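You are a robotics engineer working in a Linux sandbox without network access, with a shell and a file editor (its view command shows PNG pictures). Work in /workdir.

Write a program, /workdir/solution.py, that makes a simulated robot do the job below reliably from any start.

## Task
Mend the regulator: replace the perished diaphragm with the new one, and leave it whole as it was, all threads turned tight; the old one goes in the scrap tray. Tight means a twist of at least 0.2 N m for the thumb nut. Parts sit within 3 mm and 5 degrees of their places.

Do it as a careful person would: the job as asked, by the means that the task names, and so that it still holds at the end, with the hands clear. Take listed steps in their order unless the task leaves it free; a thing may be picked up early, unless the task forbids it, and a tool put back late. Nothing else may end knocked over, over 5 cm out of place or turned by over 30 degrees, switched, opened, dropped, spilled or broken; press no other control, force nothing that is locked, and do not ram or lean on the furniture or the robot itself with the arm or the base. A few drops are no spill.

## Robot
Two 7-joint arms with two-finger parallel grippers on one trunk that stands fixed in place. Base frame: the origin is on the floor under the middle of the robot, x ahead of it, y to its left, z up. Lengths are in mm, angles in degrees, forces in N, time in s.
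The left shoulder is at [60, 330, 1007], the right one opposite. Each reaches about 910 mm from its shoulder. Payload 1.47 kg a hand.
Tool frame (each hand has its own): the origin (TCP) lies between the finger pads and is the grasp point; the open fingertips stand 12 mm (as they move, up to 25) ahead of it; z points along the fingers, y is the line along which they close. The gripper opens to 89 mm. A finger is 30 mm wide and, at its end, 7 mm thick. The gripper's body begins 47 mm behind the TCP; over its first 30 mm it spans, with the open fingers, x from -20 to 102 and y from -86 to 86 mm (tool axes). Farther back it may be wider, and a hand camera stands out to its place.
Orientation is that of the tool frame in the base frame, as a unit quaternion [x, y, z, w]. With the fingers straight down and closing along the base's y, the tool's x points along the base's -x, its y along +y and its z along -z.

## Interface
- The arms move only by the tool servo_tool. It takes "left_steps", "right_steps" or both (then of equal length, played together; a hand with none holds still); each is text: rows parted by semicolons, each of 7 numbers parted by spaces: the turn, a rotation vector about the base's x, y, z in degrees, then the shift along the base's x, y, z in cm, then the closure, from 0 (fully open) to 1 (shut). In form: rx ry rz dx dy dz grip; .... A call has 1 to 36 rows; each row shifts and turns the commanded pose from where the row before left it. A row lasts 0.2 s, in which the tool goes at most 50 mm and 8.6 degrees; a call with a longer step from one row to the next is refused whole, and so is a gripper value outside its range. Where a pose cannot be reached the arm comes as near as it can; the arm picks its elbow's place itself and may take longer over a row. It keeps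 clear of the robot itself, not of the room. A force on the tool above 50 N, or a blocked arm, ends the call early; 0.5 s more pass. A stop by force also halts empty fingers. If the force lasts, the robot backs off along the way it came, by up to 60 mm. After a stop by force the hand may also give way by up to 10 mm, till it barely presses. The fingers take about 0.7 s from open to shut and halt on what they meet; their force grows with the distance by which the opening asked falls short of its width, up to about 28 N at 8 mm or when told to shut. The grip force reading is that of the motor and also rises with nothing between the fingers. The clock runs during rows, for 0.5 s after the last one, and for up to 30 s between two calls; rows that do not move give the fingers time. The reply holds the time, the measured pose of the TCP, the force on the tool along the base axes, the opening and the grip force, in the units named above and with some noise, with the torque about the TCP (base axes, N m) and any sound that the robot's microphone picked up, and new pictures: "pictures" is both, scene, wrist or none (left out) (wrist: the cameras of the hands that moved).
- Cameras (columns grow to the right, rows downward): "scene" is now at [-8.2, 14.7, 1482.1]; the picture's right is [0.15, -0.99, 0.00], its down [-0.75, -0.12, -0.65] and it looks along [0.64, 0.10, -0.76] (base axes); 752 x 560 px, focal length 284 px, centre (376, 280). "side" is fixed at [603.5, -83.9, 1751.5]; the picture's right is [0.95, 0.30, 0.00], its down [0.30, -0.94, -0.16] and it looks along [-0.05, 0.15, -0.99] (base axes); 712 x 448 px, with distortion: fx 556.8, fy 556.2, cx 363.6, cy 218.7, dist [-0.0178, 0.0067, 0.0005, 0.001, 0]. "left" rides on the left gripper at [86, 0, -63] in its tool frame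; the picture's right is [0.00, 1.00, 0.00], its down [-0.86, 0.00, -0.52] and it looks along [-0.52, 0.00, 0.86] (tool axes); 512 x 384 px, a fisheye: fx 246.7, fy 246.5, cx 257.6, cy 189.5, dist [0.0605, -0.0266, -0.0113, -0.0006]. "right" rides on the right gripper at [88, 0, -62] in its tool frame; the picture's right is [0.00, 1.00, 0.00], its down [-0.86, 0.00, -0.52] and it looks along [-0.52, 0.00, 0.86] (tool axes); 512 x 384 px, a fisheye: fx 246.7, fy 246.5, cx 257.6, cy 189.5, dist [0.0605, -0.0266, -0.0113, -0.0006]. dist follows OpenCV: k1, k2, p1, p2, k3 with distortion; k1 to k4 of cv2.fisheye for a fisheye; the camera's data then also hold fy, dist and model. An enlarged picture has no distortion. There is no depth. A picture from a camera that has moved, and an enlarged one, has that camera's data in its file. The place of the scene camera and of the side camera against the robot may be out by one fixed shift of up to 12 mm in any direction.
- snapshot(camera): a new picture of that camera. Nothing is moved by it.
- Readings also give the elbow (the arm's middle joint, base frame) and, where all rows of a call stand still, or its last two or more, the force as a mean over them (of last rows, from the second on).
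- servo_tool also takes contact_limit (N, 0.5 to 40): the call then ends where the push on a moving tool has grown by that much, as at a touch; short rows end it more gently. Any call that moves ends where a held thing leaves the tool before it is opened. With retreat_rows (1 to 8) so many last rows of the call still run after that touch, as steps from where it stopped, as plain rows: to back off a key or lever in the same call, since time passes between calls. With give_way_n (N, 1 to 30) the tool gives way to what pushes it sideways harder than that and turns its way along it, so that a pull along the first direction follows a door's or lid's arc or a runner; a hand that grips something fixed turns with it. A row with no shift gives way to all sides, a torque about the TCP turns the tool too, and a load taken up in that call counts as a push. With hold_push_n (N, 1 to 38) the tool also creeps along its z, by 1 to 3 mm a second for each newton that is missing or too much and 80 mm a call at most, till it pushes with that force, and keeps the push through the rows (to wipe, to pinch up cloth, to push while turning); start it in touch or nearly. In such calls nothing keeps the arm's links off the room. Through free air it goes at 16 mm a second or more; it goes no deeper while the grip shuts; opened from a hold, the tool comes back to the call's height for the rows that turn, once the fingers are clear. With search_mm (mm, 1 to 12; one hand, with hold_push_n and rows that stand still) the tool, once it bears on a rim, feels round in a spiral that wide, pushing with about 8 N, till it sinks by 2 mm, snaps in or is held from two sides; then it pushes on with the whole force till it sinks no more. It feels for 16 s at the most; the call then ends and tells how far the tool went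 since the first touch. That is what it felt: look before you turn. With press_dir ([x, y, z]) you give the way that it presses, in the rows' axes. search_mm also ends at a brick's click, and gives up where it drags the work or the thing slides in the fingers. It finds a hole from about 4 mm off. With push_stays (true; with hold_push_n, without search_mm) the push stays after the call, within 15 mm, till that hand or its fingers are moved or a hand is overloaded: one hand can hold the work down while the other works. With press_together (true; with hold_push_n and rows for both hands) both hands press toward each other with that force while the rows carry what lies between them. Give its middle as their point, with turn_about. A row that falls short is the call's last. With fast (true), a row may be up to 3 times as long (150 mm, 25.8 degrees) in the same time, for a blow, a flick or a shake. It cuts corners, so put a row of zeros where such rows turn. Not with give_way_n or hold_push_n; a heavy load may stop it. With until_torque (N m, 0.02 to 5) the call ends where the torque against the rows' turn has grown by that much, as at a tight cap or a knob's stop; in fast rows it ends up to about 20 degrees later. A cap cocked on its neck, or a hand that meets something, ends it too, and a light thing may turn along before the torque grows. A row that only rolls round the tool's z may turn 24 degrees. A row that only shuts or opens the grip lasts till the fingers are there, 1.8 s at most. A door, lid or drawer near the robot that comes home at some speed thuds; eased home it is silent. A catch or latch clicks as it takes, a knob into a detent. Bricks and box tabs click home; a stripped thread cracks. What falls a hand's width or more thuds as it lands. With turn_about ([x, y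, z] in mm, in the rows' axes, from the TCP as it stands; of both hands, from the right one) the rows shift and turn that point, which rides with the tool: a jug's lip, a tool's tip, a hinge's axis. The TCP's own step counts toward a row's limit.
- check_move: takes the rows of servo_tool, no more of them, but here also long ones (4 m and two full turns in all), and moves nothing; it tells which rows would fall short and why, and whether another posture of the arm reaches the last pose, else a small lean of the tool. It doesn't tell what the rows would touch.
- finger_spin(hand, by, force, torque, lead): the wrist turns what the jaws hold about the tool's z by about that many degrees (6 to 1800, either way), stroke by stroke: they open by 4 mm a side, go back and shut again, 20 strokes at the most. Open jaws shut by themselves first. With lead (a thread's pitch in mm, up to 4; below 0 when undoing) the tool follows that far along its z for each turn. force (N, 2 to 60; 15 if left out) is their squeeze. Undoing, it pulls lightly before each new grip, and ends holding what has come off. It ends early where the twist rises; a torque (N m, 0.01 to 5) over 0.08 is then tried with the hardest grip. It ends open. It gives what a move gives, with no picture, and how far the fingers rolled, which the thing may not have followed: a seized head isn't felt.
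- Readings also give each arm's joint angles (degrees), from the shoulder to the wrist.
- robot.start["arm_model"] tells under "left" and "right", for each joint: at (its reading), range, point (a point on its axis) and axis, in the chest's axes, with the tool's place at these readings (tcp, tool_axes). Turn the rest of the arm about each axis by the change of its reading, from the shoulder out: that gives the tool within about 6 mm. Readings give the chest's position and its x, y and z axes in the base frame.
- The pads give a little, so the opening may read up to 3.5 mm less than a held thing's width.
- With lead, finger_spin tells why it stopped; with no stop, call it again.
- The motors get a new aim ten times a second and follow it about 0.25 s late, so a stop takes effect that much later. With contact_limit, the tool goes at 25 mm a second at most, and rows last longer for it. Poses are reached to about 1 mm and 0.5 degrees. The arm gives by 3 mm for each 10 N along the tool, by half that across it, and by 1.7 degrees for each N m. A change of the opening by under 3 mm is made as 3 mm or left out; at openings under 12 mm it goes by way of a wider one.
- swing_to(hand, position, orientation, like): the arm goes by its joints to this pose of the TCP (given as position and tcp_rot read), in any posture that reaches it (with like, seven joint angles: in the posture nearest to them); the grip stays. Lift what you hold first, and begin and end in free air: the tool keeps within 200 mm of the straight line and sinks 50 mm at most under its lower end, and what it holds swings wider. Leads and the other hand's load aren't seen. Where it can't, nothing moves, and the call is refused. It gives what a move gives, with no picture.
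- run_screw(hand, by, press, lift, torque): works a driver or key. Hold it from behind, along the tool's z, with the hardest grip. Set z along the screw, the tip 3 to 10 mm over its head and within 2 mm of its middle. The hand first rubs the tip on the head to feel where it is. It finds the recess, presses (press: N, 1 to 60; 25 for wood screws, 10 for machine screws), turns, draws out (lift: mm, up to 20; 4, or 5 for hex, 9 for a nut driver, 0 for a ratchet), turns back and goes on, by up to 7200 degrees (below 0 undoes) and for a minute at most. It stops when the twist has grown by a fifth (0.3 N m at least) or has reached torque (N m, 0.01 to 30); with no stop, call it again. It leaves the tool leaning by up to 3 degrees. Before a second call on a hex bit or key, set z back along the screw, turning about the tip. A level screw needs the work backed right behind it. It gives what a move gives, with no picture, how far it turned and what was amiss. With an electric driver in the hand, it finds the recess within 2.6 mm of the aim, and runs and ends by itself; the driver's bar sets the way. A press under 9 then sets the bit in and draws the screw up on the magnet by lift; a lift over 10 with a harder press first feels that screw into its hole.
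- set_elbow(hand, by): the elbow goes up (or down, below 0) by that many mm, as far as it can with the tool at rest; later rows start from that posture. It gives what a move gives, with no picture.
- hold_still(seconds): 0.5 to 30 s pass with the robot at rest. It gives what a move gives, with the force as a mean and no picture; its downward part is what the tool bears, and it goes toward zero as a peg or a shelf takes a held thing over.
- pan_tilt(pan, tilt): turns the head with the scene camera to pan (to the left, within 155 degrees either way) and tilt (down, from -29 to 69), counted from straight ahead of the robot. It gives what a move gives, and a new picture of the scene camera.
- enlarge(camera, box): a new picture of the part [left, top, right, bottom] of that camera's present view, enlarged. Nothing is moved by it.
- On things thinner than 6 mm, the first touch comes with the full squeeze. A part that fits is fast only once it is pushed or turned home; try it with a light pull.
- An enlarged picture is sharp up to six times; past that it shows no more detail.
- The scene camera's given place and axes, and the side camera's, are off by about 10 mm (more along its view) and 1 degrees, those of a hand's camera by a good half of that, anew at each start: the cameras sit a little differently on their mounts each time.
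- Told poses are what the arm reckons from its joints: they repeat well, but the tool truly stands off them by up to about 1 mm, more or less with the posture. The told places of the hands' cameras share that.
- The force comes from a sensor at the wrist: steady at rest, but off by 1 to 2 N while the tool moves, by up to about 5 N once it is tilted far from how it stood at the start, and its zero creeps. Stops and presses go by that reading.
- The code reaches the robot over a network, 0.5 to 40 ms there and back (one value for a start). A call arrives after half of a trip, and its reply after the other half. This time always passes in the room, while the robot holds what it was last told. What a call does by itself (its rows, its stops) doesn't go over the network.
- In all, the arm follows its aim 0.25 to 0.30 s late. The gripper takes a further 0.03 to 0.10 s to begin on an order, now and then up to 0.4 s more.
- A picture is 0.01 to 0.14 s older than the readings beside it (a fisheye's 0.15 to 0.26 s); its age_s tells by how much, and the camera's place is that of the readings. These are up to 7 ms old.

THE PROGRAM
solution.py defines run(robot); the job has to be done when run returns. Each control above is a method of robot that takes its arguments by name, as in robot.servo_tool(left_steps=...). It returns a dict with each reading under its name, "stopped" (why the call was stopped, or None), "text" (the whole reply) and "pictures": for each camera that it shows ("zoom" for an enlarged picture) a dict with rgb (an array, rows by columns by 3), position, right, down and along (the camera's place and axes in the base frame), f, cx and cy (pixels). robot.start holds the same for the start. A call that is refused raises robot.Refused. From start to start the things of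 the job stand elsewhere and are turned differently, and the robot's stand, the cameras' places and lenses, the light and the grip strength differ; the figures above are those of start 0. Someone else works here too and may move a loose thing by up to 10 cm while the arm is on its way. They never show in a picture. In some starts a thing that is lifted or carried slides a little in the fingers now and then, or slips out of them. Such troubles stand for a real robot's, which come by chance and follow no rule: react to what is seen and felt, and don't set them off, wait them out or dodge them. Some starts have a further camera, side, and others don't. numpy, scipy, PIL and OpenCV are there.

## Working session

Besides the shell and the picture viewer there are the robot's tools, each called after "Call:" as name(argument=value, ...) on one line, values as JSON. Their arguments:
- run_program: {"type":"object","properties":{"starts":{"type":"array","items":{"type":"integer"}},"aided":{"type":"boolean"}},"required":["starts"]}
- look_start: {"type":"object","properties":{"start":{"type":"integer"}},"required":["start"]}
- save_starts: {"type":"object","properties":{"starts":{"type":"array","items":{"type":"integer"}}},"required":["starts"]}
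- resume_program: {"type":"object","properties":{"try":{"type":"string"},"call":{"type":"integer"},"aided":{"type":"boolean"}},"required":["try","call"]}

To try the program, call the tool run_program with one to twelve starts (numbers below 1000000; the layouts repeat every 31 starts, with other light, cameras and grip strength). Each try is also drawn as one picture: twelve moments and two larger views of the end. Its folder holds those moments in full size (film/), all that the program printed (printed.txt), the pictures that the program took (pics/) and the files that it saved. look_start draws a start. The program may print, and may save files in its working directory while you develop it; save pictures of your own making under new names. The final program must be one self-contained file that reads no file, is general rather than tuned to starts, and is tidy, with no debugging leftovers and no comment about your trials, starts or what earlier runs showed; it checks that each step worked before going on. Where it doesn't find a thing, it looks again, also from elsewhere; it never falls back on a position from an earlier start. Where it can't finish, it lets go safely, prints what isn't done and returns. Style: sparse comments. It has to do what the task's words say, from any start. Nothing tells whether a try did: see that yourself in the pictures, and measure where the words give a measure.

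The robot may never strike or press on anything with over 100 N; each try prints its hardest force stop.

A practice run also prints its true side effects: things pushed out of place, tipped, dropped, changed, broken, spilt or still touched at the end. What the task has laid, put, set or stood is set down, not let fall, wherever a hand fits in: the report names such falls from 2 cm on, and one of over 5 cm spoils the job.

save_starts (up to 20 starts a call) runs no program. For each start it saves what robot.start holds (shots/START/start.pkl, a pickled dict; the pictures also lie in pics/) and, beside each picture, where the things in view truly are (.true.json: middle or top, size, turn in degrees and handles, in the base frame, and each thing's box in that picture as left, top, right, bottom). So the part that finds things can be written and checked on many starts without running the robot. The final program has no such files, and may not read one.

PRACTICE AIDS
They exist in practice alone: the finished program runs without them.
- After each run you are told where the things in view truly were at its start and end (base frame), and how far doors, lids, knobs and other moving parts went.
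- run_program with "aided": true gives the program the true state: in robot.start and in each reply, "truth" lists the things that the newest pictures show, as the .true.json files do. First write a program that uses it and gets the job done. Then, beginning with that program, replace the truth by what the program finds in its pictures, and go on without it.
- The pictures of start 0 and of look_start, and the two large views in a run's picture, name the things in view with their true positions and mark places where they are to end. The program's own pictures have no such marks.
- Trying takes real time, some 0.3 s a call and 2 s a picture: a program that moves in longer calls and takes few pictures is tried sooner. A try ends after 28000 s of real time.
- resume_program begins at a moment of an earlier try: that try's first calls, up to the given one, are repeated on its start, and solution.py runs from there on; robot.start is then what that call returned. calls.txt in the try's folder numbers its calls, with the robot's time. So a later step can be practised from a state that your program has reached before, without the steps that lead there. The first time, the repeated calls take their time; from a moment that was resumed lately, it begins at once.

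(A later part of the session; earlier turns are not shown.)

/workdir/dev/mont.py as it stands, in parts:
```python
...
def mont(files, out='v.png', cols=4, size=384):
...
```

```bash
cd /workdir && ls runs && grep -v 'stroke\|force on the tool changed' runs/016_start1/log.txt | cut -c1-230 | head -150; cat runs/016_start1/printed.txt | head -30
```

```text
001_start0
003_start0
004_start0
005_start0
006_start0
007_start0
008_start0
009_start0
010_start0
011_start0
012_start0
012_start1
012_start2
012_start3
012_start4
012_start5
013_start0
013_start1
013_start10
013_start13
013_start15
013_start2
013_start3
013_start4
013_start5
013_start6
013_start8
013_start9
014_start0
014_start1
014_start2
014_start6
015_start13
015_start2
016_start1
016_start10
016_start14
016_start15
016_start2
016_start6
017_start2
    0 #0 == finding the regulator
    4 #4   regulator left [698.5  78.6 802.6] y90.8 t0.0 0.8
    7 #6   regulator left [699.   83.4 801.9] y91.0 t0.0 0.62
   10 #8   regulator left [701.5  86.6 801.5] y90.9 t0.0 0.79
   15 #10   regulator left [700.3  74.9 801.6] y90.7 t0.0 0.81
   17 #12   regulator left [698.2  78.6 801.5] y90.9 t0.0 0.74
   24 #15 calibrated left [703.9  79.2 799.9] y89.1 t0.0 0.73 5 [-5.2 -0.4  2.2]
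   31 #18   regulator right [696.2  80.6 808.2] y90.3 t0.0 0.57
   34 #20   regulator right [697.4  74.8 805.4] y90.2 t0.0 0.41
   36 #22   regulator right [700.7  71.4 804.2] y90.5 t0.0 0.67
   41 #24   regulator right [699.   84.6 806.6] y90.2 t0.0 0.71
   44 #26   regulator right [696.7  80.5 805.8] y90.0 t0.0 0.62
   46 #28   regulator right [696.   77.5 807.4] y90.6 t0.0 0.5
   49 #30   regulator right [697.3  82.9 806.2] y90.2 t0.0 0.64
   49 #30 calibrated right [702.7  79.5 799.9] y91.5 t0.0 0.61 5 [ 4.9 -3.2  6.1]
   49 #30 == finding the tray and the new diaphragm
   58 #35   see scrap tray [683.5 359.5 738.7] y88.8 t0.0 0.22 1.0 | err [-21.5   9.5  -1.3] true yaw -90.0 tilt 0
   59 #38   see scrap tray [704.4 350.1 739.3] y179.2 t0.0 0.68 1.0 | err [-0.6  0.1 -0.7] true yaw -90.0 tilt 0
   67 #43   see new diaphragm [599.9 -89.7 739.8] y92.0 t0.0 0.15 0.36 | err [-17.1  -3.7  -0.2] true yaw -117.0 tilt 0
   68 #46   see new diaphragm [615.  -88.  739.9] y76.9 t0.0 0.93 1.0 | err [-2.  -2.  -0.1] true yaw -117.0 tilt 0
   68 #46 == taking off the first nut
   77 #51   see thumb nut [704.7 123.6 807.7] y89.1 t0.0 1.0 1.0 | err [-0.3 -0.4 -0.3] true yaw -90.0 tilt 0
   80 #54   in hand thumb nut [-0.32 -0.25 28.31] tilt [-0.  0.] yaw -0.2 w37.8 [1.0] | err [-0.1 -0.4 -0.4] true yaw -90.0 tilt 0
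   80 #54 home thumb nut [704.9 123.7 807.6] y89.1 t0.0
  188 #82 free after 25 [704.9 123.6 851.6] y133.8 t0.4 w25.0 f[-0.3, 0.3, 0.0] tq[-0.05, -0.05, -0.01]
  197 #86 set down thumb nut [599.4 124.3 770.1] y44.0 t0.0 w25.0 f[-0.2, -0.1, 0.3] tq[0.01, -0.05, 0.0] True 2.2
  200 #88 == taking off the second nut
  207 #93   see thumb nut [704.8  35.3 808.3] y89.1 t0.0 1.0 1.0 | err [-0.2 -0.7  0.3] true yaw -90.0 tilt 0
  210 #96   in hand thumb nut [-0.52 -0.01 27.98] tilt [0.1 0.2] yaw -0.1 w37.4 [1.0] | err [-0.2 -0.4 -0.5] true yaw -90.0 tilt 0
  210 #96 home thumb nut [704.8  35.7 807.5] y89.1 t0.0
  318 #124 free after 25 [705.   35.7 850.7] y133.9 t0.3 w25.0 f[-0.3, -0.1, -0.2] tq[0.02, -0.05, 0.0]
  328 #128 set down thumb nut [599.   34.6 768.1] y59.0 t0.3 w25.0 f[-0.3, -0.4, 0.6] tq[0.05, -0.06, 0.0] True 0.2
  330 #130 == taking off the cover
  338 #135   see cover [705.2  79.5 800.2] y89.3 t0.0 0.83 1.0 | err [ 0.2 -0.5  0.2] true yaw -90.0 tilt 0
  341 #138   in hand cover [-0.2   0.26 36.08] tilt [ 0.5 -0.1] yaw 0.2 w45.6 [0.78] | err [-0.1 -0.2 -0.6] true yaw -90.0 tilt 0
  341 #138 home cover [704.9  80.  799.4] y89.2 t0.0
  352 #143 set down cover [604.  223.9 775.5] y89.0 t0.1 w34.3 f[-0.3, -0.1, 0.5] tq[0.05, -0.06, -0.01] True -0.5
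  355 #145 == scrapping the old diaphragm
  358 #148   see old diaphragm [704.8  79.5 794.2] y89.1 t0.0 0.95 0.96 | err [-0.2 -0.5 -0.8] true yaw -90.0 tilt 0
  362 #151   in hand old diaphragm [-0.5   0.15 34.19] tilt [ 0.3 -0.2] yaw 0.1 w23.8 [0.83] | err [-0.1 -0.4 -0.5] true yaw -90.0 tilt 0
  362 #151 home old diaphragm [704.9  79.7 794.5] y89.1 t0.0
  369 #156   see scrap tray [703.8 350.6 739.3] y179.1 t0.0 0.71 1.0 | err [-1.2  0.6 -0.7] true yaw -90.0 tilt 0
  376 #159 set down old diaphragm [704.  350.4 777.9] y89.2 t0.2 w10.9 f[-0.1, -0.4, 0.8] tq[0.07, -0.06, 0.01] True 0.0
  378 #162   see old diaphragm [703.6 350.9 744. ] y89.2 t0.0 0.98 0.74 | err [-0.4 -0.1 -0. ] true yaw -90.0 tilt 0
  378 #162 == fitting the new diaphragm
  385 #165   see new diaphragm [615.  -87.8 741.1] y76.9 t0.0 0.93 1.0 | err [-2.  -1.8  1.1] true yaw -117.0 tilt 0
  393 #168   see new diaphragm [617.3 -86.8 740.1] y76.9 t0.0 0.97 0.86 | err [ 0.3 -0.8  0.1] true yaw -117.0 tilt 0
  402 #174   in hand new diaphragm [ 1.02  0.03 33.38] tilt [ 0.3 -0.2] yaw -0.0 w10.9 [0.47, 0.91, 0.89, 0.81, 0.6, 0.48] | err [ 0.1 -0.9  0.8] true yaw -116.0 tilt 0
  410 #180 lower new diaphragm [ 0.3 -0.4  1.3] [705.2  80.3 829.2] y89.0 t0.4 w10.9 f[-0.5, -0.6, 0.8] tq[0.05, -0.08, 0.0]
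  413 #183   see new diaphragm [704.6  80.5 794.8] y89.1 t0.0 0.91 0.86 | err [-0.4 -0.5 -0.2] true yaw -116.0 tilt 0
  413 #183 == fitting the cover
  416 #186   see cover [603.1 223.4 739.5] y89.1 t0.0 0.92 1.0 | err [-0.9 -0.6 -0.5] true yaw -90.0 tilt 0
  418 #188   see cover [603.6 223.8 739.8] y89.2 t0.0 0.86 1.0 | err [-0.4 -0.2 -0.2] true yaw -90.0 tilt 0
  427 #194   in hand cover [-0.1   0.49 35.78] tilt [ 0.4 -0.1] yaw 0.2 w34.3 [0.86] | err [ 0.1 -0.3 -0.5] true yaw -90.0 tilt 0
  433 #197 lower cover [ 0.4 -0.   0.1] [705.8  79.8 835.3] y89.2 t0.2 w34.3 f[-0.5, -0.3, 1.0] tq[0.03, -0.07, 0.0]
  436 #200   see cover [705.2  80.  799.7] y89.4 t0.0 0.82 1.0 | err [-0.8  0.  -0.3] true yaw -90.0 tilt 0
  436 #200 == fitting the first nut
  438 #202   see thumb nut [597.7 125.7 739.1] y44.0 t0.0 0.95 1.0 | err [-2.3  0.7 -0.9] true yaw -99.0 tilt 0
  440 #204   see thumb nut [599.1 124.5 739.6] y44.0 t0.0 0.96 1.0 | err [-0.9 -0.5 -0.4] true yaw -99.0 tilt 0
  449 #210   in hand thumb nut [-0.83  0.23 28.24] tilt [ 0.1 -0.2] yaw 0.0 w25.0 [1.0] | err [-0.   0.3 -0.3] true yaw -54.0 tilt 1
  456 #216 lower thumb nut [0.1 0.1 5.9] [705.2 122.9 841.7] y89.5 t0.3 w25.0 f[-1.2, -0.4, 1.2] tq[0.03, -0.2, 0.0]
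  563 #241     reply: stopped in row 10 (left hand): the torque grew by the amount asked; the commanded pose is now the measured one
  563 #241 run down after 24 [704.5 125.1 835.5] y114.0 t0.2 w25.0 f[-1.0, 0.4, 1.2] tq[0.01, -0.15, -0.12]
  567 #243     reply: stopped in row 4 (left hand): the torque grew by the amount asked; the commanded pose is now the measured one
  567 #243 tight 0.33 [705.2 123.5 835.4] y104.2 t0.2 w25.0 f[-0.2, -0.6, 0.7] tq[0.03, -0.22, -0.09] stopped in row 4 (left hand): the torque grew by t
  570 #246   see thumb nut [704.7 123.3 807.6] y89.1 t0.0 1.0 1.0 | err [-0.3 -0.7 -0.4] true yaw -74.0 tilt 0
  570 #246 == fitting the second nut
  572 #249   see thumb nut [597.9  34.5 743.2] y59.0 t0.0 0.78 1.0 | err [-1.1 -0.5  3.2] true yaw -85.0 tilt 0
  575 #251   see thumb nut [598.9  34.5 740.4] y59.0 t0.0 0.96 1.0 | err [-0.1 -0.5  0.4] true yaw -85.0 tilt 0
  583 #257   in hand thumb nut [ 0.14 -0.03 28.39] tilt [-0.2 -0.1] yaw 0.0 w25.0 [1.0] | err [-0.1 -0.6 -0.2] true yaw -55.0 tilt 0
  590 #263 lower thumb nut [-0.1 -0.5  6.2] [704.7  35.3 842.1] y89.1 t0.3 w25.0 f[0.0, -0.8, 1.1] tq[0.05, -0.05, 0.0]
  705 #288     reply: stopped in row 10 (left hand): the torque grew by the amount asked; the commanded pose is now the measured one
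  705 #288 run down after 24 [704.7  36.4 835.6] y111.8 t0.1 w25.0 f[0.1, 0.1, 0.5] tq[-0.08, -0.09, -0.12]
  710 #290     reply: stopped in row 5 (left hand): the torque grew by the amount asked; the commanded pose is now the measured one
  710 #290 tight 0.33 [704.9  35.9 835.6] y102.3 t0.1 w25.0 f[-1.2, 0.7, 1.5] tq[0.04, -0.03, -0.08] stopped in row 5 (left hand): the torque grew by t
  712 #293   see thumb nut [704.7  35.6 807.6] y89.1 t0.0 1.0 1.0 | err [-0.3 -0.4 -0.4] true yaw -76.0 tilt 0
  712 #293 == checking that the second nut is tight
  721 #298     reply: stopped in row 6 (left hand): the torque grew by the amount asked; the commanded pose is now the measured one
  721 #298 tight 0.33 [704.8  35.5 835.3] y100.7 t0.3 w25.0 f[0.9, -0.5, 0.4] tq[0.02, -0.03, -0.11] stopped in row 6 (left hand): the torque grew by t
  724 #301   see thumb nut [705.1  35.8 807.7] y89.1 t0.0 1.0 1.0 | err [ 0.1 -0.2 -0.3] true yaw -78.0 tilt 0
  724 #301 == checking that the first nut is tight
  732 #306     reply: stopped in row 5 (left hand): the torque grew by the amount asked; the commanded pose is now the measured one
  732 #306 tight 0.33 [705.1 123.6 835.1] y102.6 t0.2 w25.0 f[0.4, -0.2, 0.4] tq[-0.01, -0.07, -0.12] stopped in row 5 (left hand): the torque grew by t
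  735 #309   see thumb nut [704.8 123.8 807.5] y89.1 t0.0 1.0 1.0 | err [-0.2 -0.2 -0.5] true yaw -76.0 tilt 0
  739 #310 end; max left elbow y 417.0
```

```bash
cd /workdir && cat dev/e12.py dev/off.py dev/mont.py dev/lay.py; ls shots; python3 dev/lay.py 2>/dev/null | head -60
```

```text
def run(robot):
    robot = DEV.wrap(robot)
    L, R = Arm(robot, 'left'), Arm(robot, 'right')
    def say(a, tag):
        r = DEV.r
        print(a.side[0], tag, 't%.0f' % r['time'], place_of(a.at).round(), 'y%.0f' % hand_yaw(a.at), np.round(r[a.side + '_joint angles']).astype(int), np.round(r[a.side + '_elbow']).astype(int))
    def swing(a, goal, like):
        r = robot.swing_to(hand=a.side, position=place_of(goal).tolist(), orientation=Rotation.from_matrix(goal[:3, :3]).as_quat().tolist(), like=like)
        a.read(r); a.aim = goal
        return r
    def check(a, goals):
        rows, s = [], a.aim
        for g in goals:
            rows.append([*turn_between(s, g), *(place_of(g) - place_of(s)) / 10, 0.5]); s = g
        return robot.check_move(**{a.side + '_steps': '; '.join(' '.join('%.4f' % v for v in r) for r in rows)})
    for a in (R, L):
        s = a.sign; q0 = robot.start[a.side + '_joint angles']
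        H = lambda x, y, z, yaw: hand_pose((x, y * s, z), yaw * s)
        r = swing(a, H(600, 150, 920, 75), [20, 25, 0, 100, 0, 75, -80]); say(a, 'swing'); 
        if a is R: print(r['text'][-300:])
        for g in (H(655, 50, 870, 90), H(655, 50, 870, 135), H(655, 50, 870, 45), H(540, 0, 870, 90), H(540, 100, 870, 60), H(550, 100, 930, 30), H(655, 150, 870, 15), H(600, 100, 870, 180), H(600, 150, 920, 75)):
            try: a.move(g)
            except Trouble as t: print(t)
            say(a, 'move')
        if a is R:
            import time
            r = check(a, [H(748, 90, 850, 20), H(748, 90, 774, 20), H(900, 90, 774, 20)]); print({k: v for k, v in r.items() if k not in ('pictures',)})
            r = check(a, [H(600, 90, 850, 20)]); print({k: v for k, v in r.items() if k not in ('pictures',)})
            for yaw in (0, 45, 90, 135, 180, 225, 270):
                out = []
                for lean in (-35, 30, 45, 60, 75):
                    g = H(560, 100, 770, yaw) @ pose(turn=(0, lean, 0))
                    half = H(560, 100, 870, (yaw + 75) / 2)
                    r = check(a, [half, shifted(g, UP * 80), g]); out.append(r['text'][:70])
                print(yaw, out)
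        swing(a, a.rest, q0); say(a, 'rest')
import sys, json, glob, time
sys.path.insert(0,'/workdir/dev')
import cam
for f in sorted(glob.glob('/workdir/src/[abc]_*.py')): exec(open(f).read())
def V(run,name,mount=None):
    p=sorted(glob.glob('/workdir/runs/%s*/pics/%s*.png'%(run,name)),key=len)[0][:-4]
    return View(cam.load(p),mount)
def draw(view,shape,at,zoom=2,col=(0,0,255),im=None):
    if im is None: im=cv2.resize(view.rgb[:,:,::-1],None,fx=zoom,fy=zoom,interpolation=cv2.INTER_CUBIC)
    _,px,n=view.edges(shape,at)
    for u in px: cv2.circle(im,tuple(np.round(((u+.5)*zoom-.5)*16).astype(int)),20,col,-1,cv2.LINE_AA,4)
    return im
def show(m): return 'at %s yaw %.2f tilt %s'%(place_of(m).round(2),yaw_of(m),np.degrees(m[:2,2]).round(2))
def showm(m): return '%s %s'%(place_of(m).round(2),turn_between(np.eye(4),m).round(2))
np.set_printoptions(suppress=True,linewidth=200)
import pickle
def TR(s):
    T={}
    for f in glob.glob(f'/workdir/shots/{s}/pics/*.true.json'):
        for t in json.load(open(f))['things']: T[t['name']]=np.array(t.get('centre',t.get('top')))
    return T
def ZS(run): return [View(cam.load(p[:-4])) for p in sorted(glob.glob(f'/workdir/runs/{run}/pics/*_zoom.png'))]
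S13=(0,1,2,3,4,5,6,8,9,10,13,15)
import sys, cv2, numpy as np, glob, os
def mont(files, out='v.png', cols=4, size=384):
    ims=[]
    for f in files:
        im=cv2.imread(f) if isinstance(f,str) else f
        s=size/max(im.shape[:2]); im=cv2.resize(im,None,fx=s,fy=s,interpolation=cv2.INTER_AREA)
        t=np.zeros((size,size,3),np.uint8); t[:im.shape[0],:im.shape[1]]=im[:size,:size]
        if isinstance(f,str): cv2.putText(t,os.path.basename(f)[:-4],(3,14),0,.5,(0,0,255),1)
        ims.append(t)
    while len(ims)%cols: ims.append(np.zeros_like(ims[0]))
    cv2.imwrite(out,np.vstack([np.hstack(ims[i:i+cols]) for i in range(0,len(ims),cols)]))
if __name__=='__main__':
    run=sorted(glob.glob('runs/%s*'%sys.argv[1]),key=len)[0]; cols=int(sys.argv[2]); size=int(sys.argv[3])
    fs=[]
    for n in sys.argv[4:]: fs+=sorted(glob.glob('%s/pics/%s*.png'%(run,n)))
    mont(fs,cols=cols,size=size)
import json,pickle,numpy as np,glob
for s in range(16):
    st=pickle.load(open(f'shots/{s}/start.pkl','rb'))
    T={}
    for f in glob.glob(f'shots/{s}/pics/*.true.json'):
        for t in json.load(open(f))['things']:
            T[t['name']]=t.get('centre',t.get('top'))+[t['yaw']]
    print(s,{k[:9]:v for k,v in T.items() if k!='thumb nut'},'L',np.round(st['left_position']),'R',np.round(st['right_position']),st['head pan, tilt'],st['chest position'],list(st['pictures']))
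print(st.keys()); print(st['arm_model']['right'])
0
1
10
11
12
13
14
15
2
3
4
5
6
7
8
9
0 {'new diaph': [608.0, -197.0, 751.0, -146.0], 'regulator': [655.0, -20.0, 814.0, -90.0], 'scrap': [655.0, 250.0, 744.0, -90.0]} L [ 354.  165. 1110.] R [ 343. -189. 1118.] [8.9, 49.6] [-0.1, -0.0, 1007.0] ['scene', 'right', 'left', 'side']
1 {'new diaph': [617.0, -86.0, 751.0, -117.0], 'regulator': [705.0, 80.0, 814.0, -90.0], 'scrap': [705.0, 350.0, 744.0, -90.0], 'scrap tra': [705.0, 350.0, 754.0, -90.0]} L [ 448.  292. 1016.] R [ 374. -115. 1081.] [16.4, 49.1] [0.0, -0.0, 1006.7] ['scene', 'right', 'left', 'side']
2 {'new diaph': [744.0, -109.0, 751.0, -40.0], 'regulator': [655.0, -120.0, 814.0, -90.0], 'scrap': [655.0, 150.0, 744.0, -90.0], 'scrap tra': [655.0, 150.0, 754.0, -90.0]} L [ 436.  156. 1048.] R [ 448. -213. 1080.] [0.4, 35.8] [-0.0, 0.0, 1007.0] ['scene', 'right', 'left', 'side']
3 {'new diaph': [626.0, -127.0, 751.0, 99.0], 'regulator': [655.0, 30.0, 814.0, -90.0], 'scrap': [655.0, 300.0, 744.0, -90.0]} L [ 357.  163. 1096.] R [ 381.  -94. 1062.] [3.1, 48.1] [-0.1, 0.0, 1006.9] ['scene', 'right', 'left', 'side']
4 {'new diaph': [608.0, -302.0, 751.0, -122.0], 'regulator': [655.0, -20.0, 814.0, -90.0], 'scrap': [655.0, 250.0, 744.0, -90.0], 'scrap tra': [655.0, 250.0, 754.0, -90.0]} L [ 441.  139. 1025.] R [ 362. -148. 1084.] [9.3, 38.4] [-0.0, -0.1, 1006.9] ['scene', 'right', 'left', 'side']
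5 {'new diaph': [593.0, -282.0, 751.0, -88.0], 'regulator': [655.0, -70.0, 814.0, -90.0], 'scrap': [655.0, 200.0, 744.0, -90.0], 'scrap tra': [655.0, 200.0, 754.0, -90.0]} L [ 430.  171. 1052.] R [ 421. -191. 1058.] [-5.9, 41.0] [0.0, 0.1, 1007.1] ['scene', 'right', 'left', 'side']
6 {'new diaph': [532.0, 21.0, 751.0, -68.0], 'regulator': [655.0, 30.0, 814.0, -90.0], 'scrap': [655.0, 300.0, 744.0, -90.0]} L [ 340.  195. 1116.] R [ 373. -120. 1110.] [7.5, 48.8] [0.1, 0.1, 1007.0] ['scene', 'right', 'left', 'side']
7 {'new diaph': [683.0, -165.0, 751.0, -160.0], 'regulator': [655.0, -20.0, 814.0, -90.0], 'scrap': [655.0, 250.0, 744.0, -90.0]} L [ 359.  157. 1098.] R [ 419. -197. 1085.] [8.9, 48.8] [-0.1, 0.2, 1006.8] ['scene', 'right', 'left', 'side']
8 {'new diaph': [658.0, -162.0, 751.0, 103.0], 'regulator': [655.0, -20.0, 814.0, -90.0], 'scrap': [655.0, 250.0, 744.0, -90.0], 'scrap tra': [655.0, 250.0, 754.0, -90.0]} L [ 424.  186. 1028.] R [ 414. -205. 1083.] [5.2, 47.2] [-0.1, 0.2, 1006.8] ['scene', 'right', 'left', 'side']
9 {'new diaph': [641.0, -302.0, 751.0, 60.0], 'regulator': [655.0, -120.0, 814.0, -90.0], 'scrap': [655.0, 150.0, 744.0, -90.0]} L [ 381.   90. 1101.] R [ 432. -287. 1032.] [-1.5, 47.3] [0.1, 0.1, 1007.0] ['scene', 'right', 'left', 'side']
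10 {'new diaph': [748.0, -90.0, 751.0, 157.0], 'regulator': [655.0, -20.0, 814.0, -90.0], 'scrap': [655.0, 250.0, 744.0, -90.0]} L [ 358.  157. 1091.] R [ 368. -136. 1110.] [10.0, 38.6] [0.1, 0.1, 1007.1] ['scene', 'right', 'left', 'side']
11 {'new diaph': [646.0, -216.0, 751.0, 128.0], 'regulator': [655.0, -20.0, 814.0, -90.0], 'scrap': [655.0, 250.0, 744.0, -90.0], 'scrap tra': [655.0, 250.0, 754.0, -90.0]} L [ 426.  179. 1062.] R [ 408. -217. 1031.] [6.1, 47.9] [-0.2, -0.1, 1007.1] ['scene', 'right', 'left', 'side']
12 {'new diaph': [659.0, -186.0, 751.0, 79.0], 'regulator': [655.0, -20.0, 814.0, -90.0], 'scrap': [655.0, 250.0, 744.0, -90.0], 'scrap tra': [655.0, 250.0, 754.0, -90.0]} L [ 440.  142. 1032.] R [ 370. -128. 1091.] [9.8, 48.7] [-0.0, 0.0, 1007.2] ['scene', 'right', 'left', 'side']
13 {'new diaph': [641.0, -281.0, 751.0, -6.0], 'regulator': [655.0, -70.0, 814.0, -90.0], 'scrap': [655.0, 200.0, 744.0, -90.0]} L [ 363.  148. 1106.] R [ 445. -242. 1084.] [1.0, 48.1] [0.1, -0.1, 1006.9] ['scene', 'right', 'left', 'side']
14 {'new diaph': [727.0, -198.0, 751.0, -78.0], 'regulator': [655.0, -20.0, 814.0, -90.0], 'scrap': [655.0, 250.0, 744.0, -90.0]} L [ 367.  135. 1097.] R [ 415. -206. 1042.] [1.1, 47.1] [-0.1, -0.2, 1007.0] ['scene', 'right', 'left', 'side']
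15 {'new diaph': [601.0, -419.0, 751.0, -113.0], 'regulator': [655.0, -70.0, 814.0, -90.0], 'scrap': [655.0, 200.0, 744.0, -90.0], 'scrap tra': [655.0, 200.0, 754.0, -90.0]} L [ 433.  163. 1058.] R [ 405. -224. 1061.] [2.8, 35.7] [0.0, 0.1, 1007.0] ['scene', 'right', 'left', 'side']
dict_keys(['stopped', 'text', 'time', 'left_position', 'left_tcp_rot', 'left_force', 'left_wrist_torque', 'left_width', 'left_finger_force', 'left_joint angles', 'left_elbow', 'right_position', 'right_tcp_rot', 'right_force', 'right_wrist_torque', 'right_width', 'right_finger_force', 'right_joint angles', 'right_elbow', 'chest position', 'chest axes', 'head pan, tilt', 'pictures', 'arm_model'])
{'at': [77.49, -36.29, -44.59, 122.79, -24.68, 85.27, -138.79], 'range': [[-175.0, 175.0], [-116.0, 118.0], [-175.0, 175.0], [-3.0, 181.0], [-175.0, 175.0], [-95.0, 178.0], [-175.0, 175.0]], 'point': [[60.0, -330.0, 0.0], [60.0, -330.0, 0.0], [22.4, -499.3, 236.2], [65.0, -477.9, 258.3], [347.5, -273.6, 300.4], [347.5, -273.6, 300.4], [404.7, -223.6, 203.4]], 'axis': [[0.0, 0.0, 1.0], [-0.9763, 0.2165, 0.0], [-0.1282, -0.5779, 0.806], [-0.5727, 0.7066, 0.4155], [0.7501, 0.6562, -0.0821], [-0.6585, 0.7526, -0.0007], [0.0007, -0.0003, -1.0]], 'slides': [False, False, False, False, False, False, False], 'tcp': [404.8, -223.7, 53.6], 'tool_axes': [[-1.0, 0.0004, -0.0007], [0.0004, 1.0, -0.0003], [0.0007, -0.0003, -1.0]]}
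```

View /workdir/start0/pics/000_side.png

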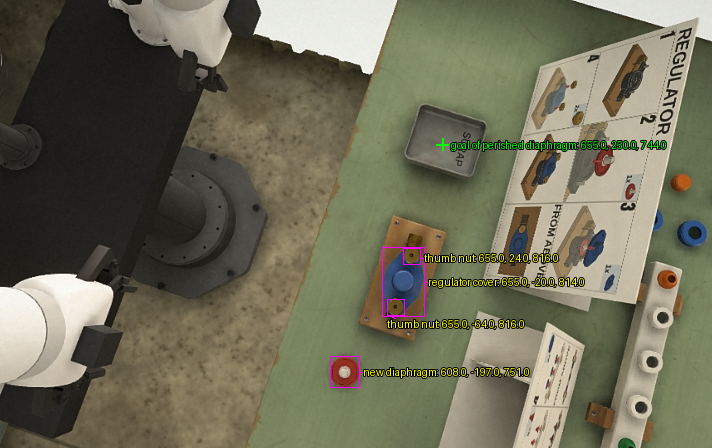

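```bash
cd /workdir && ls runs/016_start10 runs/016_start10/pics | head -80; cat runs/016_start10/printed.txt | head; nproc; free -g
```

```text
runs/016_start10:
calls.txt
film
film.png
log.txt
pics
pics.pkl
printed.txt
solution.py
state_000.pkl
state_026.pkl
state_049.pkl
state_091.pkl
state_133.pkl
state_148.pkl
state_165.pkl
state_168.pkl
state_171.pkl
state_174.pkl
state_177.pkl
state_180.pkl
state_183.pkl
state_186.pkl

runs/016_start10/pics:
000_left.json
000_left.png
000_right.json
000_right.png
000_scene.json
000_scene.png
000_side.json
000_side.png
001_scene.json
001_scene.png
002_zoom.json
002_zoom.png
004_zoom.json
004_zoom.png
007_zoom.json
007_zoom.png
009_zoom.json
009_zoom.png
012_zoom.json
012_zoom.png
014_zoom.json
014_zoom.png
022_zoom.json
022_zoom.png
025_zoom.json
025_zoom.png
027_zoom.json
027_zoom.png
030_zoom.json
030_zoom.png
032_zoom.json
032_zoom.png
035_scene.json
035_scene.png
036_zoom.json
036_zoom.png
038_zoom.json
038_zoom.png
039_right.json
039_right.png
042_zoom.json
042_zoom.png
044_zoom.json
044_zoom.png
046_zoom.json
046_zoom.png
050_zoom.json
050_zoom.png
051_left.json
051_left.png
053_zoom.json
053_zoom.png
056_scene.json
056_scene.png
057_zoom.json
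While fitting the new diaphragm: the new diaphragm is out of reach.
While fitting the new diaphragm: the new diaphragm is out of reach.
While fitting the new diaphragm: the new diaphragm is out of reach.
While fitting the new diaphragm: the new diaphragm is out of reach.
While fitting the new diaphragm: the new diaphragm is out of reach.
While fitting the new diaphragm: the new diaphragm is out of reach.
While fitting the new diaphragm: the new diaphragm is out of reach.
Not done: fitting the new diaphragm, fitting the cover, fitting the first nut, fitting the second nut, checking that the second nut is tight, checking that the first nut is tight.
2
               total        used        free      shared  buff/cache   available
Mem:               3           0           3           0           0           3
Swap:              0           0           0
```

```bash
cd /workdir && python3 -c "
import sys; sys.path.insert(0,'dev')
from mont import mont
import glob
mont(['shots/10/pics/'+[f.split('/')[-1] for f in glob.glob('shots/10/pics/*side*.png')][0],'shots/2/pics/'+[f.split('/')[-1] for f in glob.glob('shots/2/pics/*side*.png')][0],'runs/016_start10/pics/036_zoom.png','runs/016_start2/pics/002_zoom.png'],cols=2,size=712)
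"
```

```text
(no output)
```

View /workdir/v.png

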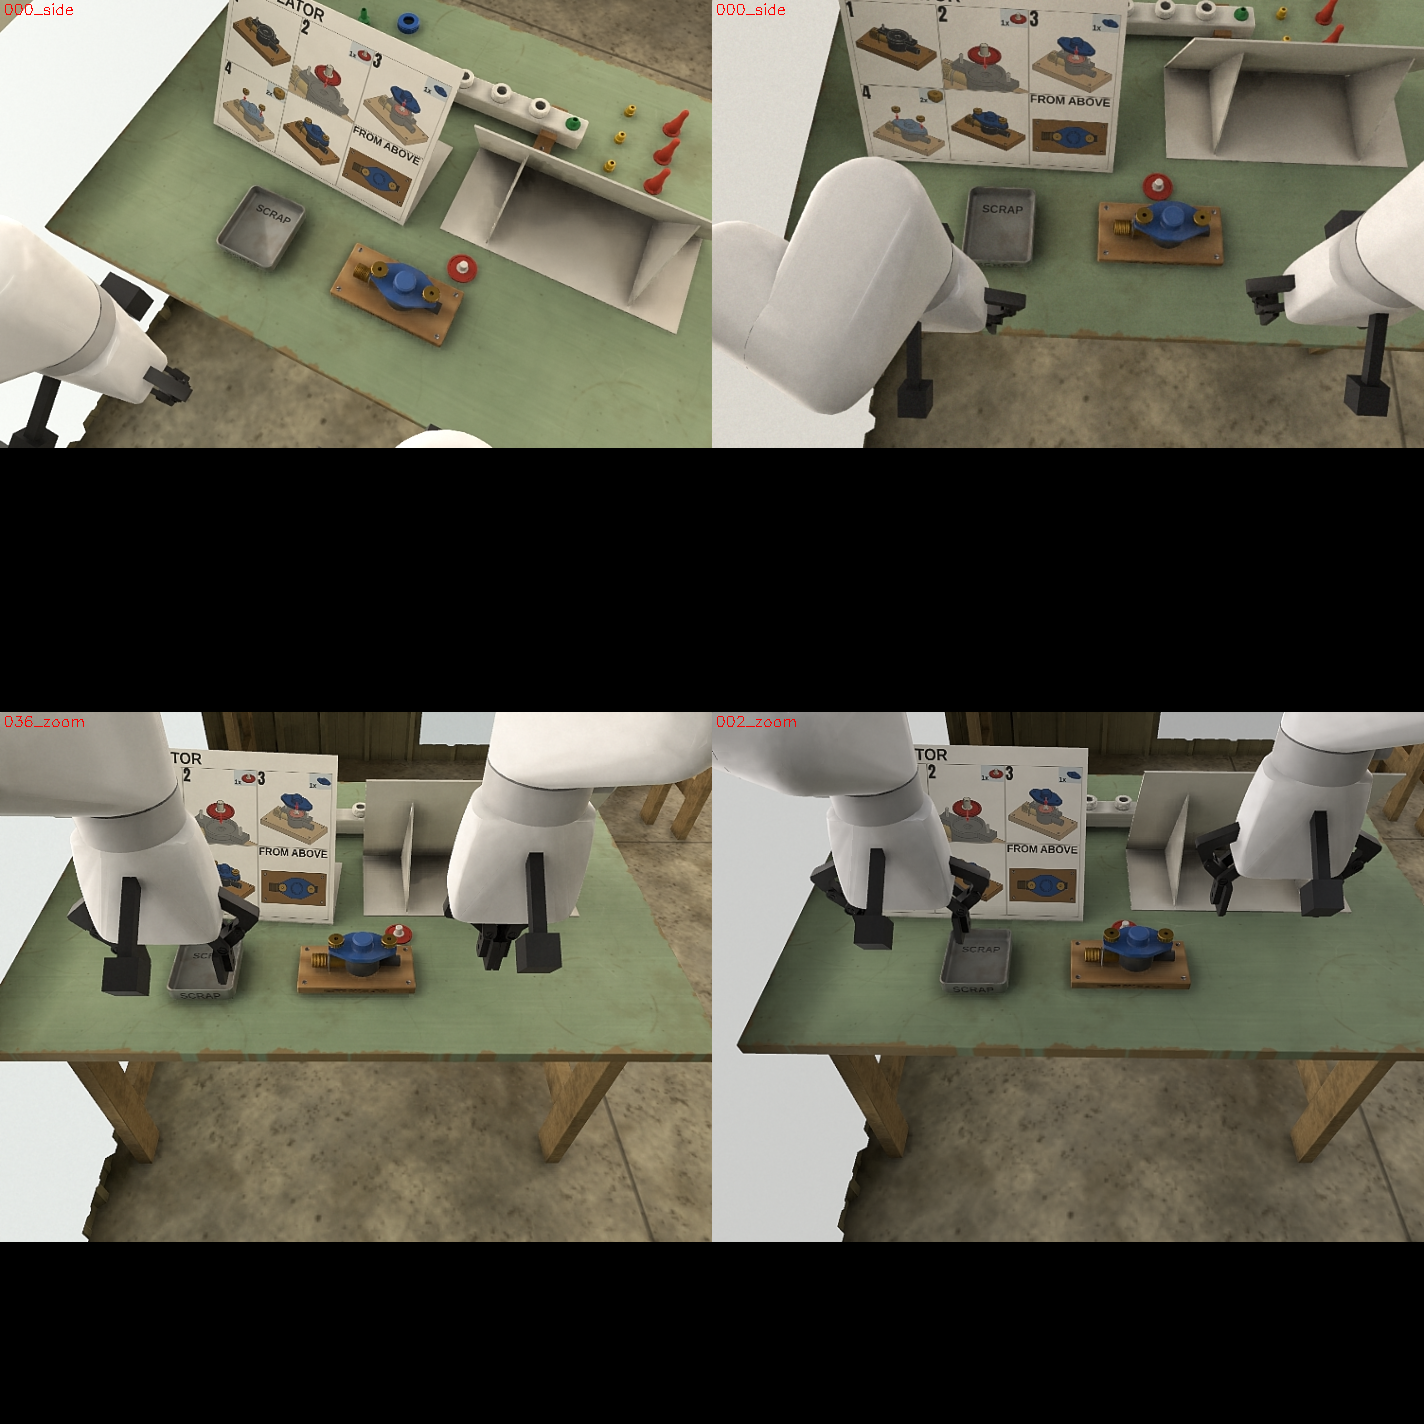

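```bash
cd /workdir && grep -l finger_spin dev/*.py runs/*/solution.py; for f in $(grep -l finger_spin runs/*/solution.py | head -4); do d=$(dirname $f); echo "== $d"; grep -n "finger_spin" $f | head -3; grep -i -m6 "rolled\|stroke\|spin" $d/printed.txt | cut -c1-400; done; echo; grep -A32 "== taking off the second nut" runs/016_start14/log.txt | grep -v reply | cut -c1-160; grep -A62 "== taking off the second nut" runs/016_start14/log.txt | tail -30| grep -v reply | cut -c1-160
```

```text
dev/base.py
runs/004_start0/solution.py
runs/005_start0/solution.py
runs/006_start0/solution.py
runs/007_start0/solution.py
runs/008_start0/solution.py
runs/009_start0/solution.py
runs/010_start0/solution.py
runs/011_start0/solution.py
runs/012_start0/solution.py
runs/012_start1/solution.py
runs/012_start2/solution.py
runs/012_start3/solution.py
runs/012_start4/solution.py
runs/012_start5/solution.py
runs/013_start0/solution.py
runs/013_start1/solution.py
runs/013_start10/solution.py
runs/013_start13/solution.py
runs/013_start15/solution.py
runs/013_start2/solution.py
runs/013_start3/solution.py
runs/013_start4/solution.py
runs/013_start5/solution.py
runs/013_start6/solution.py
runs/013_start8/solution.py
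runs/013_start9/solution.py
== runs/004_start0
61:        r = self.read(self.robot.finger_spin(hand=self.side, **kw)); self.sync()
spin {'by': -90, 'lead': -1, 'force': 30} t=19.5 p [654.8 -68.2 833.8] yaw -0.2 tilt [ 0.23 -0.34] f [ 0.9 -3.  -1.4] tq [-0.11  0.01 -0.02] w 37.2 0.1 q [  21.   43.    4.   77.   -4.   60. -154.] fingers rolled: -90.0 | strokes: 2
spin {'by': -360, 'lead': -1, 'force': 20} t=62.8 p [661.4 -61.  835.1] yaw 25.1 tilt [-1.28  1.01] f [0.3 0.1 0.1] tq [-0.04  0.1  -0.42] w 24.8 27.6 q [ -14.   73.   77.   68.  -67.   85. -154.] fingers rolled: -2.0 | strokes: 3 | stopped: the arm has no room for the strokes
== runs/005_start0
61:        r = self.read(self.robot.finger_spin(hand=self.side, **kw)); self.sync()
== runs/006_start0
61:        r = self.read(self.robot.finger_spin(hand=self.side, **kw)); self.sync()
== runs/007_start0
61:        r = self.read(self.robot.finger_spin(hand=self.side, **kw)); self.sync()

  194 #84 == taking off the second nut
  203 #89   see thumb nut [655.5 -67.2 807.2] y89.8 t0.0 1.0 1.0 | err [ 0.5 -3.2 -0.8] true yaw -90.0 tilt 0
  206 #92   in hand thumb nut [ 1.08  0.44 27.82] tilt [ 0.1 -0.2] yaw -0.2 w37.4 [1.0] | err [ 0.3 -2.6 -0.9] true yaw -90.0 tilt 0
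  206 #92 home thumb nut [655.3 -66.6 807.1] y89.8 t0.0
  211 #94     stroke 0 -0.1 [657.5 -67.4 835.1] y-44.9 t0.3 w24.8 f[8.6, 2.1, -7.9] tq[0.06, -0.22, -0.04]
  215 #95     stroke 1 0.5 [657.5 -67.4 835.9] y-45.2 t0.3 w25.9 f[9.1, 2.8, -8.2] tq[-0.03, -0.24, -0.04]
  219 #96     stroke 2 0.6 [657.1 -67.  836.3] y-45.2 t0.5 w24.8 f[9.5, 2.2, -8.6] tq[0.01, -0.2, -0.03]
  223 #97     stroke 3 0.5 [657.2 -67.  836.4] y-45.2 t0.5 w25.9 f[9.3, 2.1, -8.2] tq[0.04, -0.2, -0.03]
  227 #98     stroke 4 0.9 [657.4 -67.4 837.1] y-45.0 t0.3 w24.8 f[9.9, 3.0, -8.4] tq[-0.08, -0.13, -0.04]
  231 #99     stroke 5 1.1 [657.  -66.9 837.5] y-44.9 t0.2 w25.9 f[8.5, 2.1, -8.3] tq[0.07, -0.25, -0.04]
  236 #100     stroke 6 1.2 [657.3 -67.2 837.9] y-45.0 t0.3 w25.2 f[10.0, 2.6, -8.1] tq[0.02, -0.14, -0.03]
  240 #101     stroke 7 1.1 [657.5 -67.4 838. ] y-45.0 t0.1 w25.9 f[9.3, 3.1, -8.0] tq[-0.11, -0.12, -0.03]
  244 #102     stroke 8 1.2 [656.8 -66.8 838.4] y-45.0 t0.3 w25.2 f[7.1, 2.7, -6.7] tq[-0.03, -0.01, -0.03]
  248 #103     stroke 9 1.6 [657.2 -67.1 839. ] y-45.0 t0.5 w25.9 f[10.0, 2.5, -8.6] tq[-0.05, 0.01, -0.04]
  252 #104     stroke 10 1.7 [657.1 -67.  839.4] y-44.9 t0.3 w24.8 f[7.8, 1.9, -8.3] tq[0.0, -0.24, -0.04]
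  256 #105     stroke 11 2.0 [657.  -67.  839.9] y-44.9 t0.3 w25.9 f[9.0, 2.0, -8.4] tq[0.04, -0.23, -0.03]
  260 #106     stroke 12 2.1 [657.  -67.1 840.3] y-45.0 t0.5 w24.8 f[10.4, 3.4, -8.2] tq[-0.09, -0.01, -0.02]
  264 #107     stroke 13 2.5 [657.1 -67.4 840.9] y-44.9 t0.3 w25.9 f[9.5, 2.4, -7.9] tq[0.03, -0.21, -0.03]
  268 #108     stroke 14 3.0 [657.  -67.2 841.7] y-44.9 t0.4 w24.8 f[7.8, 1.4, -6.2] tq[0.07, -0.18, -0.04]
  273 #110     stroke 15 0.3 [656.2 -65.9 839.2] y-44.7 t0.0 w25.9 f[0.3, 2.8, -6.0] tq[0.01, 0.04, -0.02]
  277 #111     stroke 16 0.5 [656.4 -66.1 839.7] y-44.5 t0.3 w24.8 f[-0.4, 2.4, -7.1] tq[0.06, 0.03, -0.03]
  282 #112     stroke 17 0.3 [656.3 -66.  839.7] y-44.7 t0.3 w25.9 f[-1.0, 2.7, -6.7] tq[0.09, -0.04, -0.02]
  286 #113     stroke 18 0.9 [656.4 -66.5 840.6] y-44.6 t0.3 w24.8 f[-0.5, 3.0, -7.2] tq[0.07, -0.02, -0.02]
  291 #114     stroke 19 1.1 [656.1 -66.2 841. ] y-44.6 t0.5 w25.9 f[-1.0, 3.0, -7.3] tq[0.04, -0.06, -0.02]
  295 #115     stroke 20 1.2 [656.  -66.2 841.4] y-44.7 t0.3 w24.8 f[-0.7, 3.2, -6.3] tq[0.04, -0.01, -0.02]
  300 #116     stroke 21 1.0 [656.2 -66.3 841.4] y-44.8 t0.3 w25.9 f[-0.3, 3.3, -6.9] tq[0.04, -0.02, -0.03]
  305 #117     stroke 22 1.2 [656.  -66.1 841.9] y-44.7 t0.3 w24.8 f[-1.4, 2.6, -6.5] tq[0.07, -0.04, -0.02]
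  309 #118     stroke 23 1.4 [656.3 -66.1 842.3] y-44.6 t0.2 w25.9 f[-0.1, 3.0, -6.6] tq[0.02, 0.02, -0.01]
  314 #119     stroke 24 5.1 [656.6 -67.5 846.3] y-44.9 t0.4 w24.8 f[0.2, 0.1, -0.8] tq[-0.01, 0.03, 0.0]
  315 #120 free after 25 [657.  -67.8 850.8] y-45.0 t0.4 w24.8 f[0.5, -0.1, -0.7] tq[0.01, 0.08, 0.0]
  323 #124 set down thumb nut [ 636.  -187.2  769.2] y-75.2 t0.4 w24.8 f[0.6, -0.4, -0.3] tq[0.02, 0.06, 0.01] True 2.0
  326 #126 == taking off the cover
  333 #131   see cover [655.4 -22.  799.4] y90.1 t0.0 0.76 1.0 | err [ 0.4 -2.  -0.6] true yaw -90.0 tilt 0
  337 #134   in hand cover [-0.9   0.03 35.93] tilt [ 0.2 -0. ] yaw -0.4 w45.8 [0.75] | err [ 0.4 -3.  -1.4] true yaw -90.0 tilt 0
  337 #134 home cover [655.4 -23.  798.6] y89.9 t0.0
  347 #139 set down cover [550.6 -71.6 775.1] y-89.8 t0.3 w34.3 f[1.0, -0.1, -0.2] tq[0.0, 0.08, 0.0] True -0.0
  350 #141 == scrapping the old diaphragm
  357 #144   see old diaphragm [654.7 -19.4 793.8] y89.8 t0.0 0.86 0.95 | err [-0.3  0.6 -1.2] true yaw -90.0 tilt 0
  360 #147   in hand old diaphragm [-0.23  0.86 34.52] tilt [ 0.1 -0.1] yaw 0.2 w23.4 [0.82] | err [-0.3  0.6 -1.2] true yaw -90.0 tilt 0
  360 #147 home old diaphragm [654.7 -19.4 793.8] y89.8 t0.0
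  368 #152   see scrap tray [654.8 250.2 739. ] y179.9 t0.0 0.73 1.0 | err [-0.2  0.2 -1. ] true yaw -90.0 tilt 0
  374 #155 set down old diaphragm [654.3 249.6 777.7] y89.8 t0.3 w10.8 f[-0.3, -0.1, 0.7] tq[0.04, -0.08, -0.01] True 0.5
  377 #158   see old diaphragm [654.3 249.6 742.9] y89.8 t0.0 0.95 0.96 | err [ 0.3  0.6 -1.1] true yaw -90.0 tilt 0
  377 #158 == fitting the new diaphragm
  384 #161   see new diaphragm [ 727.1 -200.6  741.6] y162.3 t0.0 0.9 1.0 | err [ 0.1 -2.6  1.6] true yaw -78.0 tilt 0
  388 #163   see new diaphragm [ 726.7 -199.9  740.6] y162.3 t0.0 0.94 0.88 | err [-0.3 -1.9  0.6] true yaw -78.0 tilt 0
  398 #169   in hand new diaphragm [-1.28 -0.54 33.26] tilt [0.5 0.1] yaw 0.0 w10.8 [0.62, 0.86, 0.89, 0.76, 0.63, 0.45] | err [ 1.  -2.1 -0.3] true yaw -168.0 
  402 #172 lower new diaphragm [-0.1  0.1  0.9] [655.8 -20.9 828.4] y-90.1 t0.3 w10.8 f[0.1, -0.1, 0.4] tq[0.04, -0.03, 0.01]
  405 #175   see new diaphragm [655.  -21.  795.4] y89.8 t0.0 0.83 0.86 | err [-0.  -1.   0.4] true yaw -168.0 tilt 0
  405 #175 == fitting the cover
  408 #178   see cover [548.7 -70.9 740.2] y89.8 t0.0 0.91 1.0 | err [-0.3 -0.9  0.2] true yaw -90.0 tilt 0
  410 #180   see cover [549.2 -71.2 740. ] y89.8 t0.0 0.82 1.0 | err [ 0.2 -1.2 -0. ] true yaw -90.0 tilt 0
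  419 #186   in hand cover [-0.43 -0.81 34.87] tilt [0.3 0.1] yaw 0.1 w34.3 [0.81] | err [ 0.  -2.3  0.5] true yaw -90.0 tilt 0
  424 #189 lower cover [0.7 0.5 1.9] [656.9 -22.1 835.3] y-89.8 t0.2 w34.3 f[0.5, -0.2, -0.1] tq[-0.01, 0.06, 0.0]
  427 #192   see cover [655.9 -22.3 799.9] y90.3 t0.0 0.78 1.0 | err [-0.1 -2.3 -0.1] true yaw -90.0 tilt 0
  427 #192 == fitting the first nut
  429 #194   see thumb nut [551.2  22.  741.6] y30.1 t0.0 0.78 1.0 | err [ 0.2 -1.   1.6] true yaw -113.0 tilt 0
```

```bash
cd /workdir && python3 dev/mont.py 016_start6 4 384 036_zoom 038_zoom 041_zoom 052_zoom 055_zoom 039_ 120_left 122_zoom; grep "scrap tray" runs/016_start*/log.txt | cut -c1-170 | head -40
```

```text
runs/016_start1/log.txt:   58 #35   see scrap tray [683.5 359.5 738.7] y88.8 t0.0 0.22 1.0 | err [-21.5   9.5  -1.3] true yaw -90.0 tilt 0
runs/016_start1/log.txt:   59 #38   see scrap tray [704.4 350.1 739.3] y179.2 t0.0 0.68 1.0 | err [-0.6  0.1 -0.7] true yaw -90.0 tilt 0
runs/016_start1/log.txt:  369 #156   see scrap tray [703.8 350.6 739.3] y179.1 t0.0 0.71 1.0 | err [-1.2  0.6 -0.7] true yaw -90.0 tilt 0
runs/016_start10/log.txt:   53 #31   see scrap tray [ 719.4 -297.8  740.8] y61.0 t0.0 0.02 0.0 
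runs/016_start10/log.txt:   56 #34   see scrap tray [ 455.2 -350.1  740.3] y78.8 t0.0 0.08 1.0 
runs/016_start10/log.txt:   58 #36   see scrap tray [ 446.8 -525.2  740.6] y112.2 t0.0 0.07 1.0 
runs/016_start10/log.txt:   60 #38   see scrap tray [ 723.9 -581.1  740.3] y165.8 t0.0 0.08 0.39 
runs/016_start10/log.txt:   68 #41   see scrap tray [655.3 258.3 740.3] y179.6 t0.0 0.54 1.0 | err [0.3 8.3 0.3] true yaw -90.0 tilt 0
runs/016_start10/log.txt:   69 #44   see scrap tray [655.3 250.5 740.2] y179.6 t0.0 0.76 1.0 | err [0.3 0.5 0.2] true yaw -90.0 tilt 0
runs/016_start10/log.txt:  380 #159   see scrap tray [655.2 250.2 740.3] y179.6 t0.0 0.73 1.0 | err [0.2 0.2 0.3] true yaw -90.0 tilt 0
runs/016_start14/log.txt:   51 #31   see scrap tray [644.6 228.7 738.8] y89.7 t0.0 0.26 1.0 | err [-10.4 -21.3  -1.2] true yaw -90.0 tilt 0
runs/016_start14/log.txt:   53 #34   see scrap tray [654.7 249.5 738.7] y179.8 t0.0 0.76 1.0 | err [-0.3 -0.5 -1.3] true yaw -90.0 tilt 0
runs/016_start14/log.txt:  368 #152   see scrap tray [654.8 250.2 739. ] y179.9 t0.0 0.73 1.0 | err [-0.2  0.2 -1. ] true yaw -90.0 tilt 0
runs/016_start15/log.txt:   53 #31   see scrap tray [665.4 199.9 739.6] y178.4 t0.0 0.25 1.0 | err [10.4 -0.1 -0.4] true yaw -90.0 tilt 0
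runs/016_start15/log.txt:   55 #34   see scrap tray [655.7 200.2 739.1] y-0.4 t0.0 0.78 1.0 | err [ 0.7  0.2 -0.9] true yaw -90.0 tilt 0
runs/016_start2/log.txt:   54 #33   see scrap tray [655.1 159.7 740.5] y-179.9 t0.0 0.46 1.0 | err [0.1 9.7 0.5] true yaw -90.0 tilt 0
runs/016_start2/log.txt:   55 #36   see scrap tray [655.  150.  740.2] y-179.8 t0.0 0.78 1.0 | err [0.  0.  0.2] true yaw -90.0 tilt 0
runs/016_start2/log.txt:  400 #170   see scrap tray [655.2 150.  740.3] y-179.8 t0.0 0.81 1.0 | err [0.2 0.  0.3] true yaw -90.0 tilt 0
runs/016_start6/log.txt:   53 #31   see scrap tray [679.8 315.  740.5] y71.5 t0.0 0.05 1.0 | err [24.8 15.   0.5] true yaw -90.0 tilt 0
runs/016_start6/log.txt:   54 #34   see scrap tray [655.6 299.5 739.8] y178.1 t0.0 0.32 1.0 | err [ 0.6 -0.5 -0.2] true yaw -90.0 tilt 0
runs/016_start6/log.txt:   57 #36   see scrap tray [435.4 357.1 739.2] y104.6 t0.0 0.04 1.0 | err [-219.6   57.1   -0.8] true yaw -90.0 tilt 0
runs/016_start6/log.txt:   67 #43   see scrap tray [680.8 299.2 740.1] y179.9 t0.0 0.34 1.0 | err [25.8 -0.8  0.1] true yaw -90.0 tilt 0
runs/016_start6/log.txt:   68 #46   see scrap tray [655.8 300.2 738.7] y180.0 t0.0 0.8 1.0 | err [ 0.8  0.2 -1.3] true yaw -90.0 tilt 0
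```

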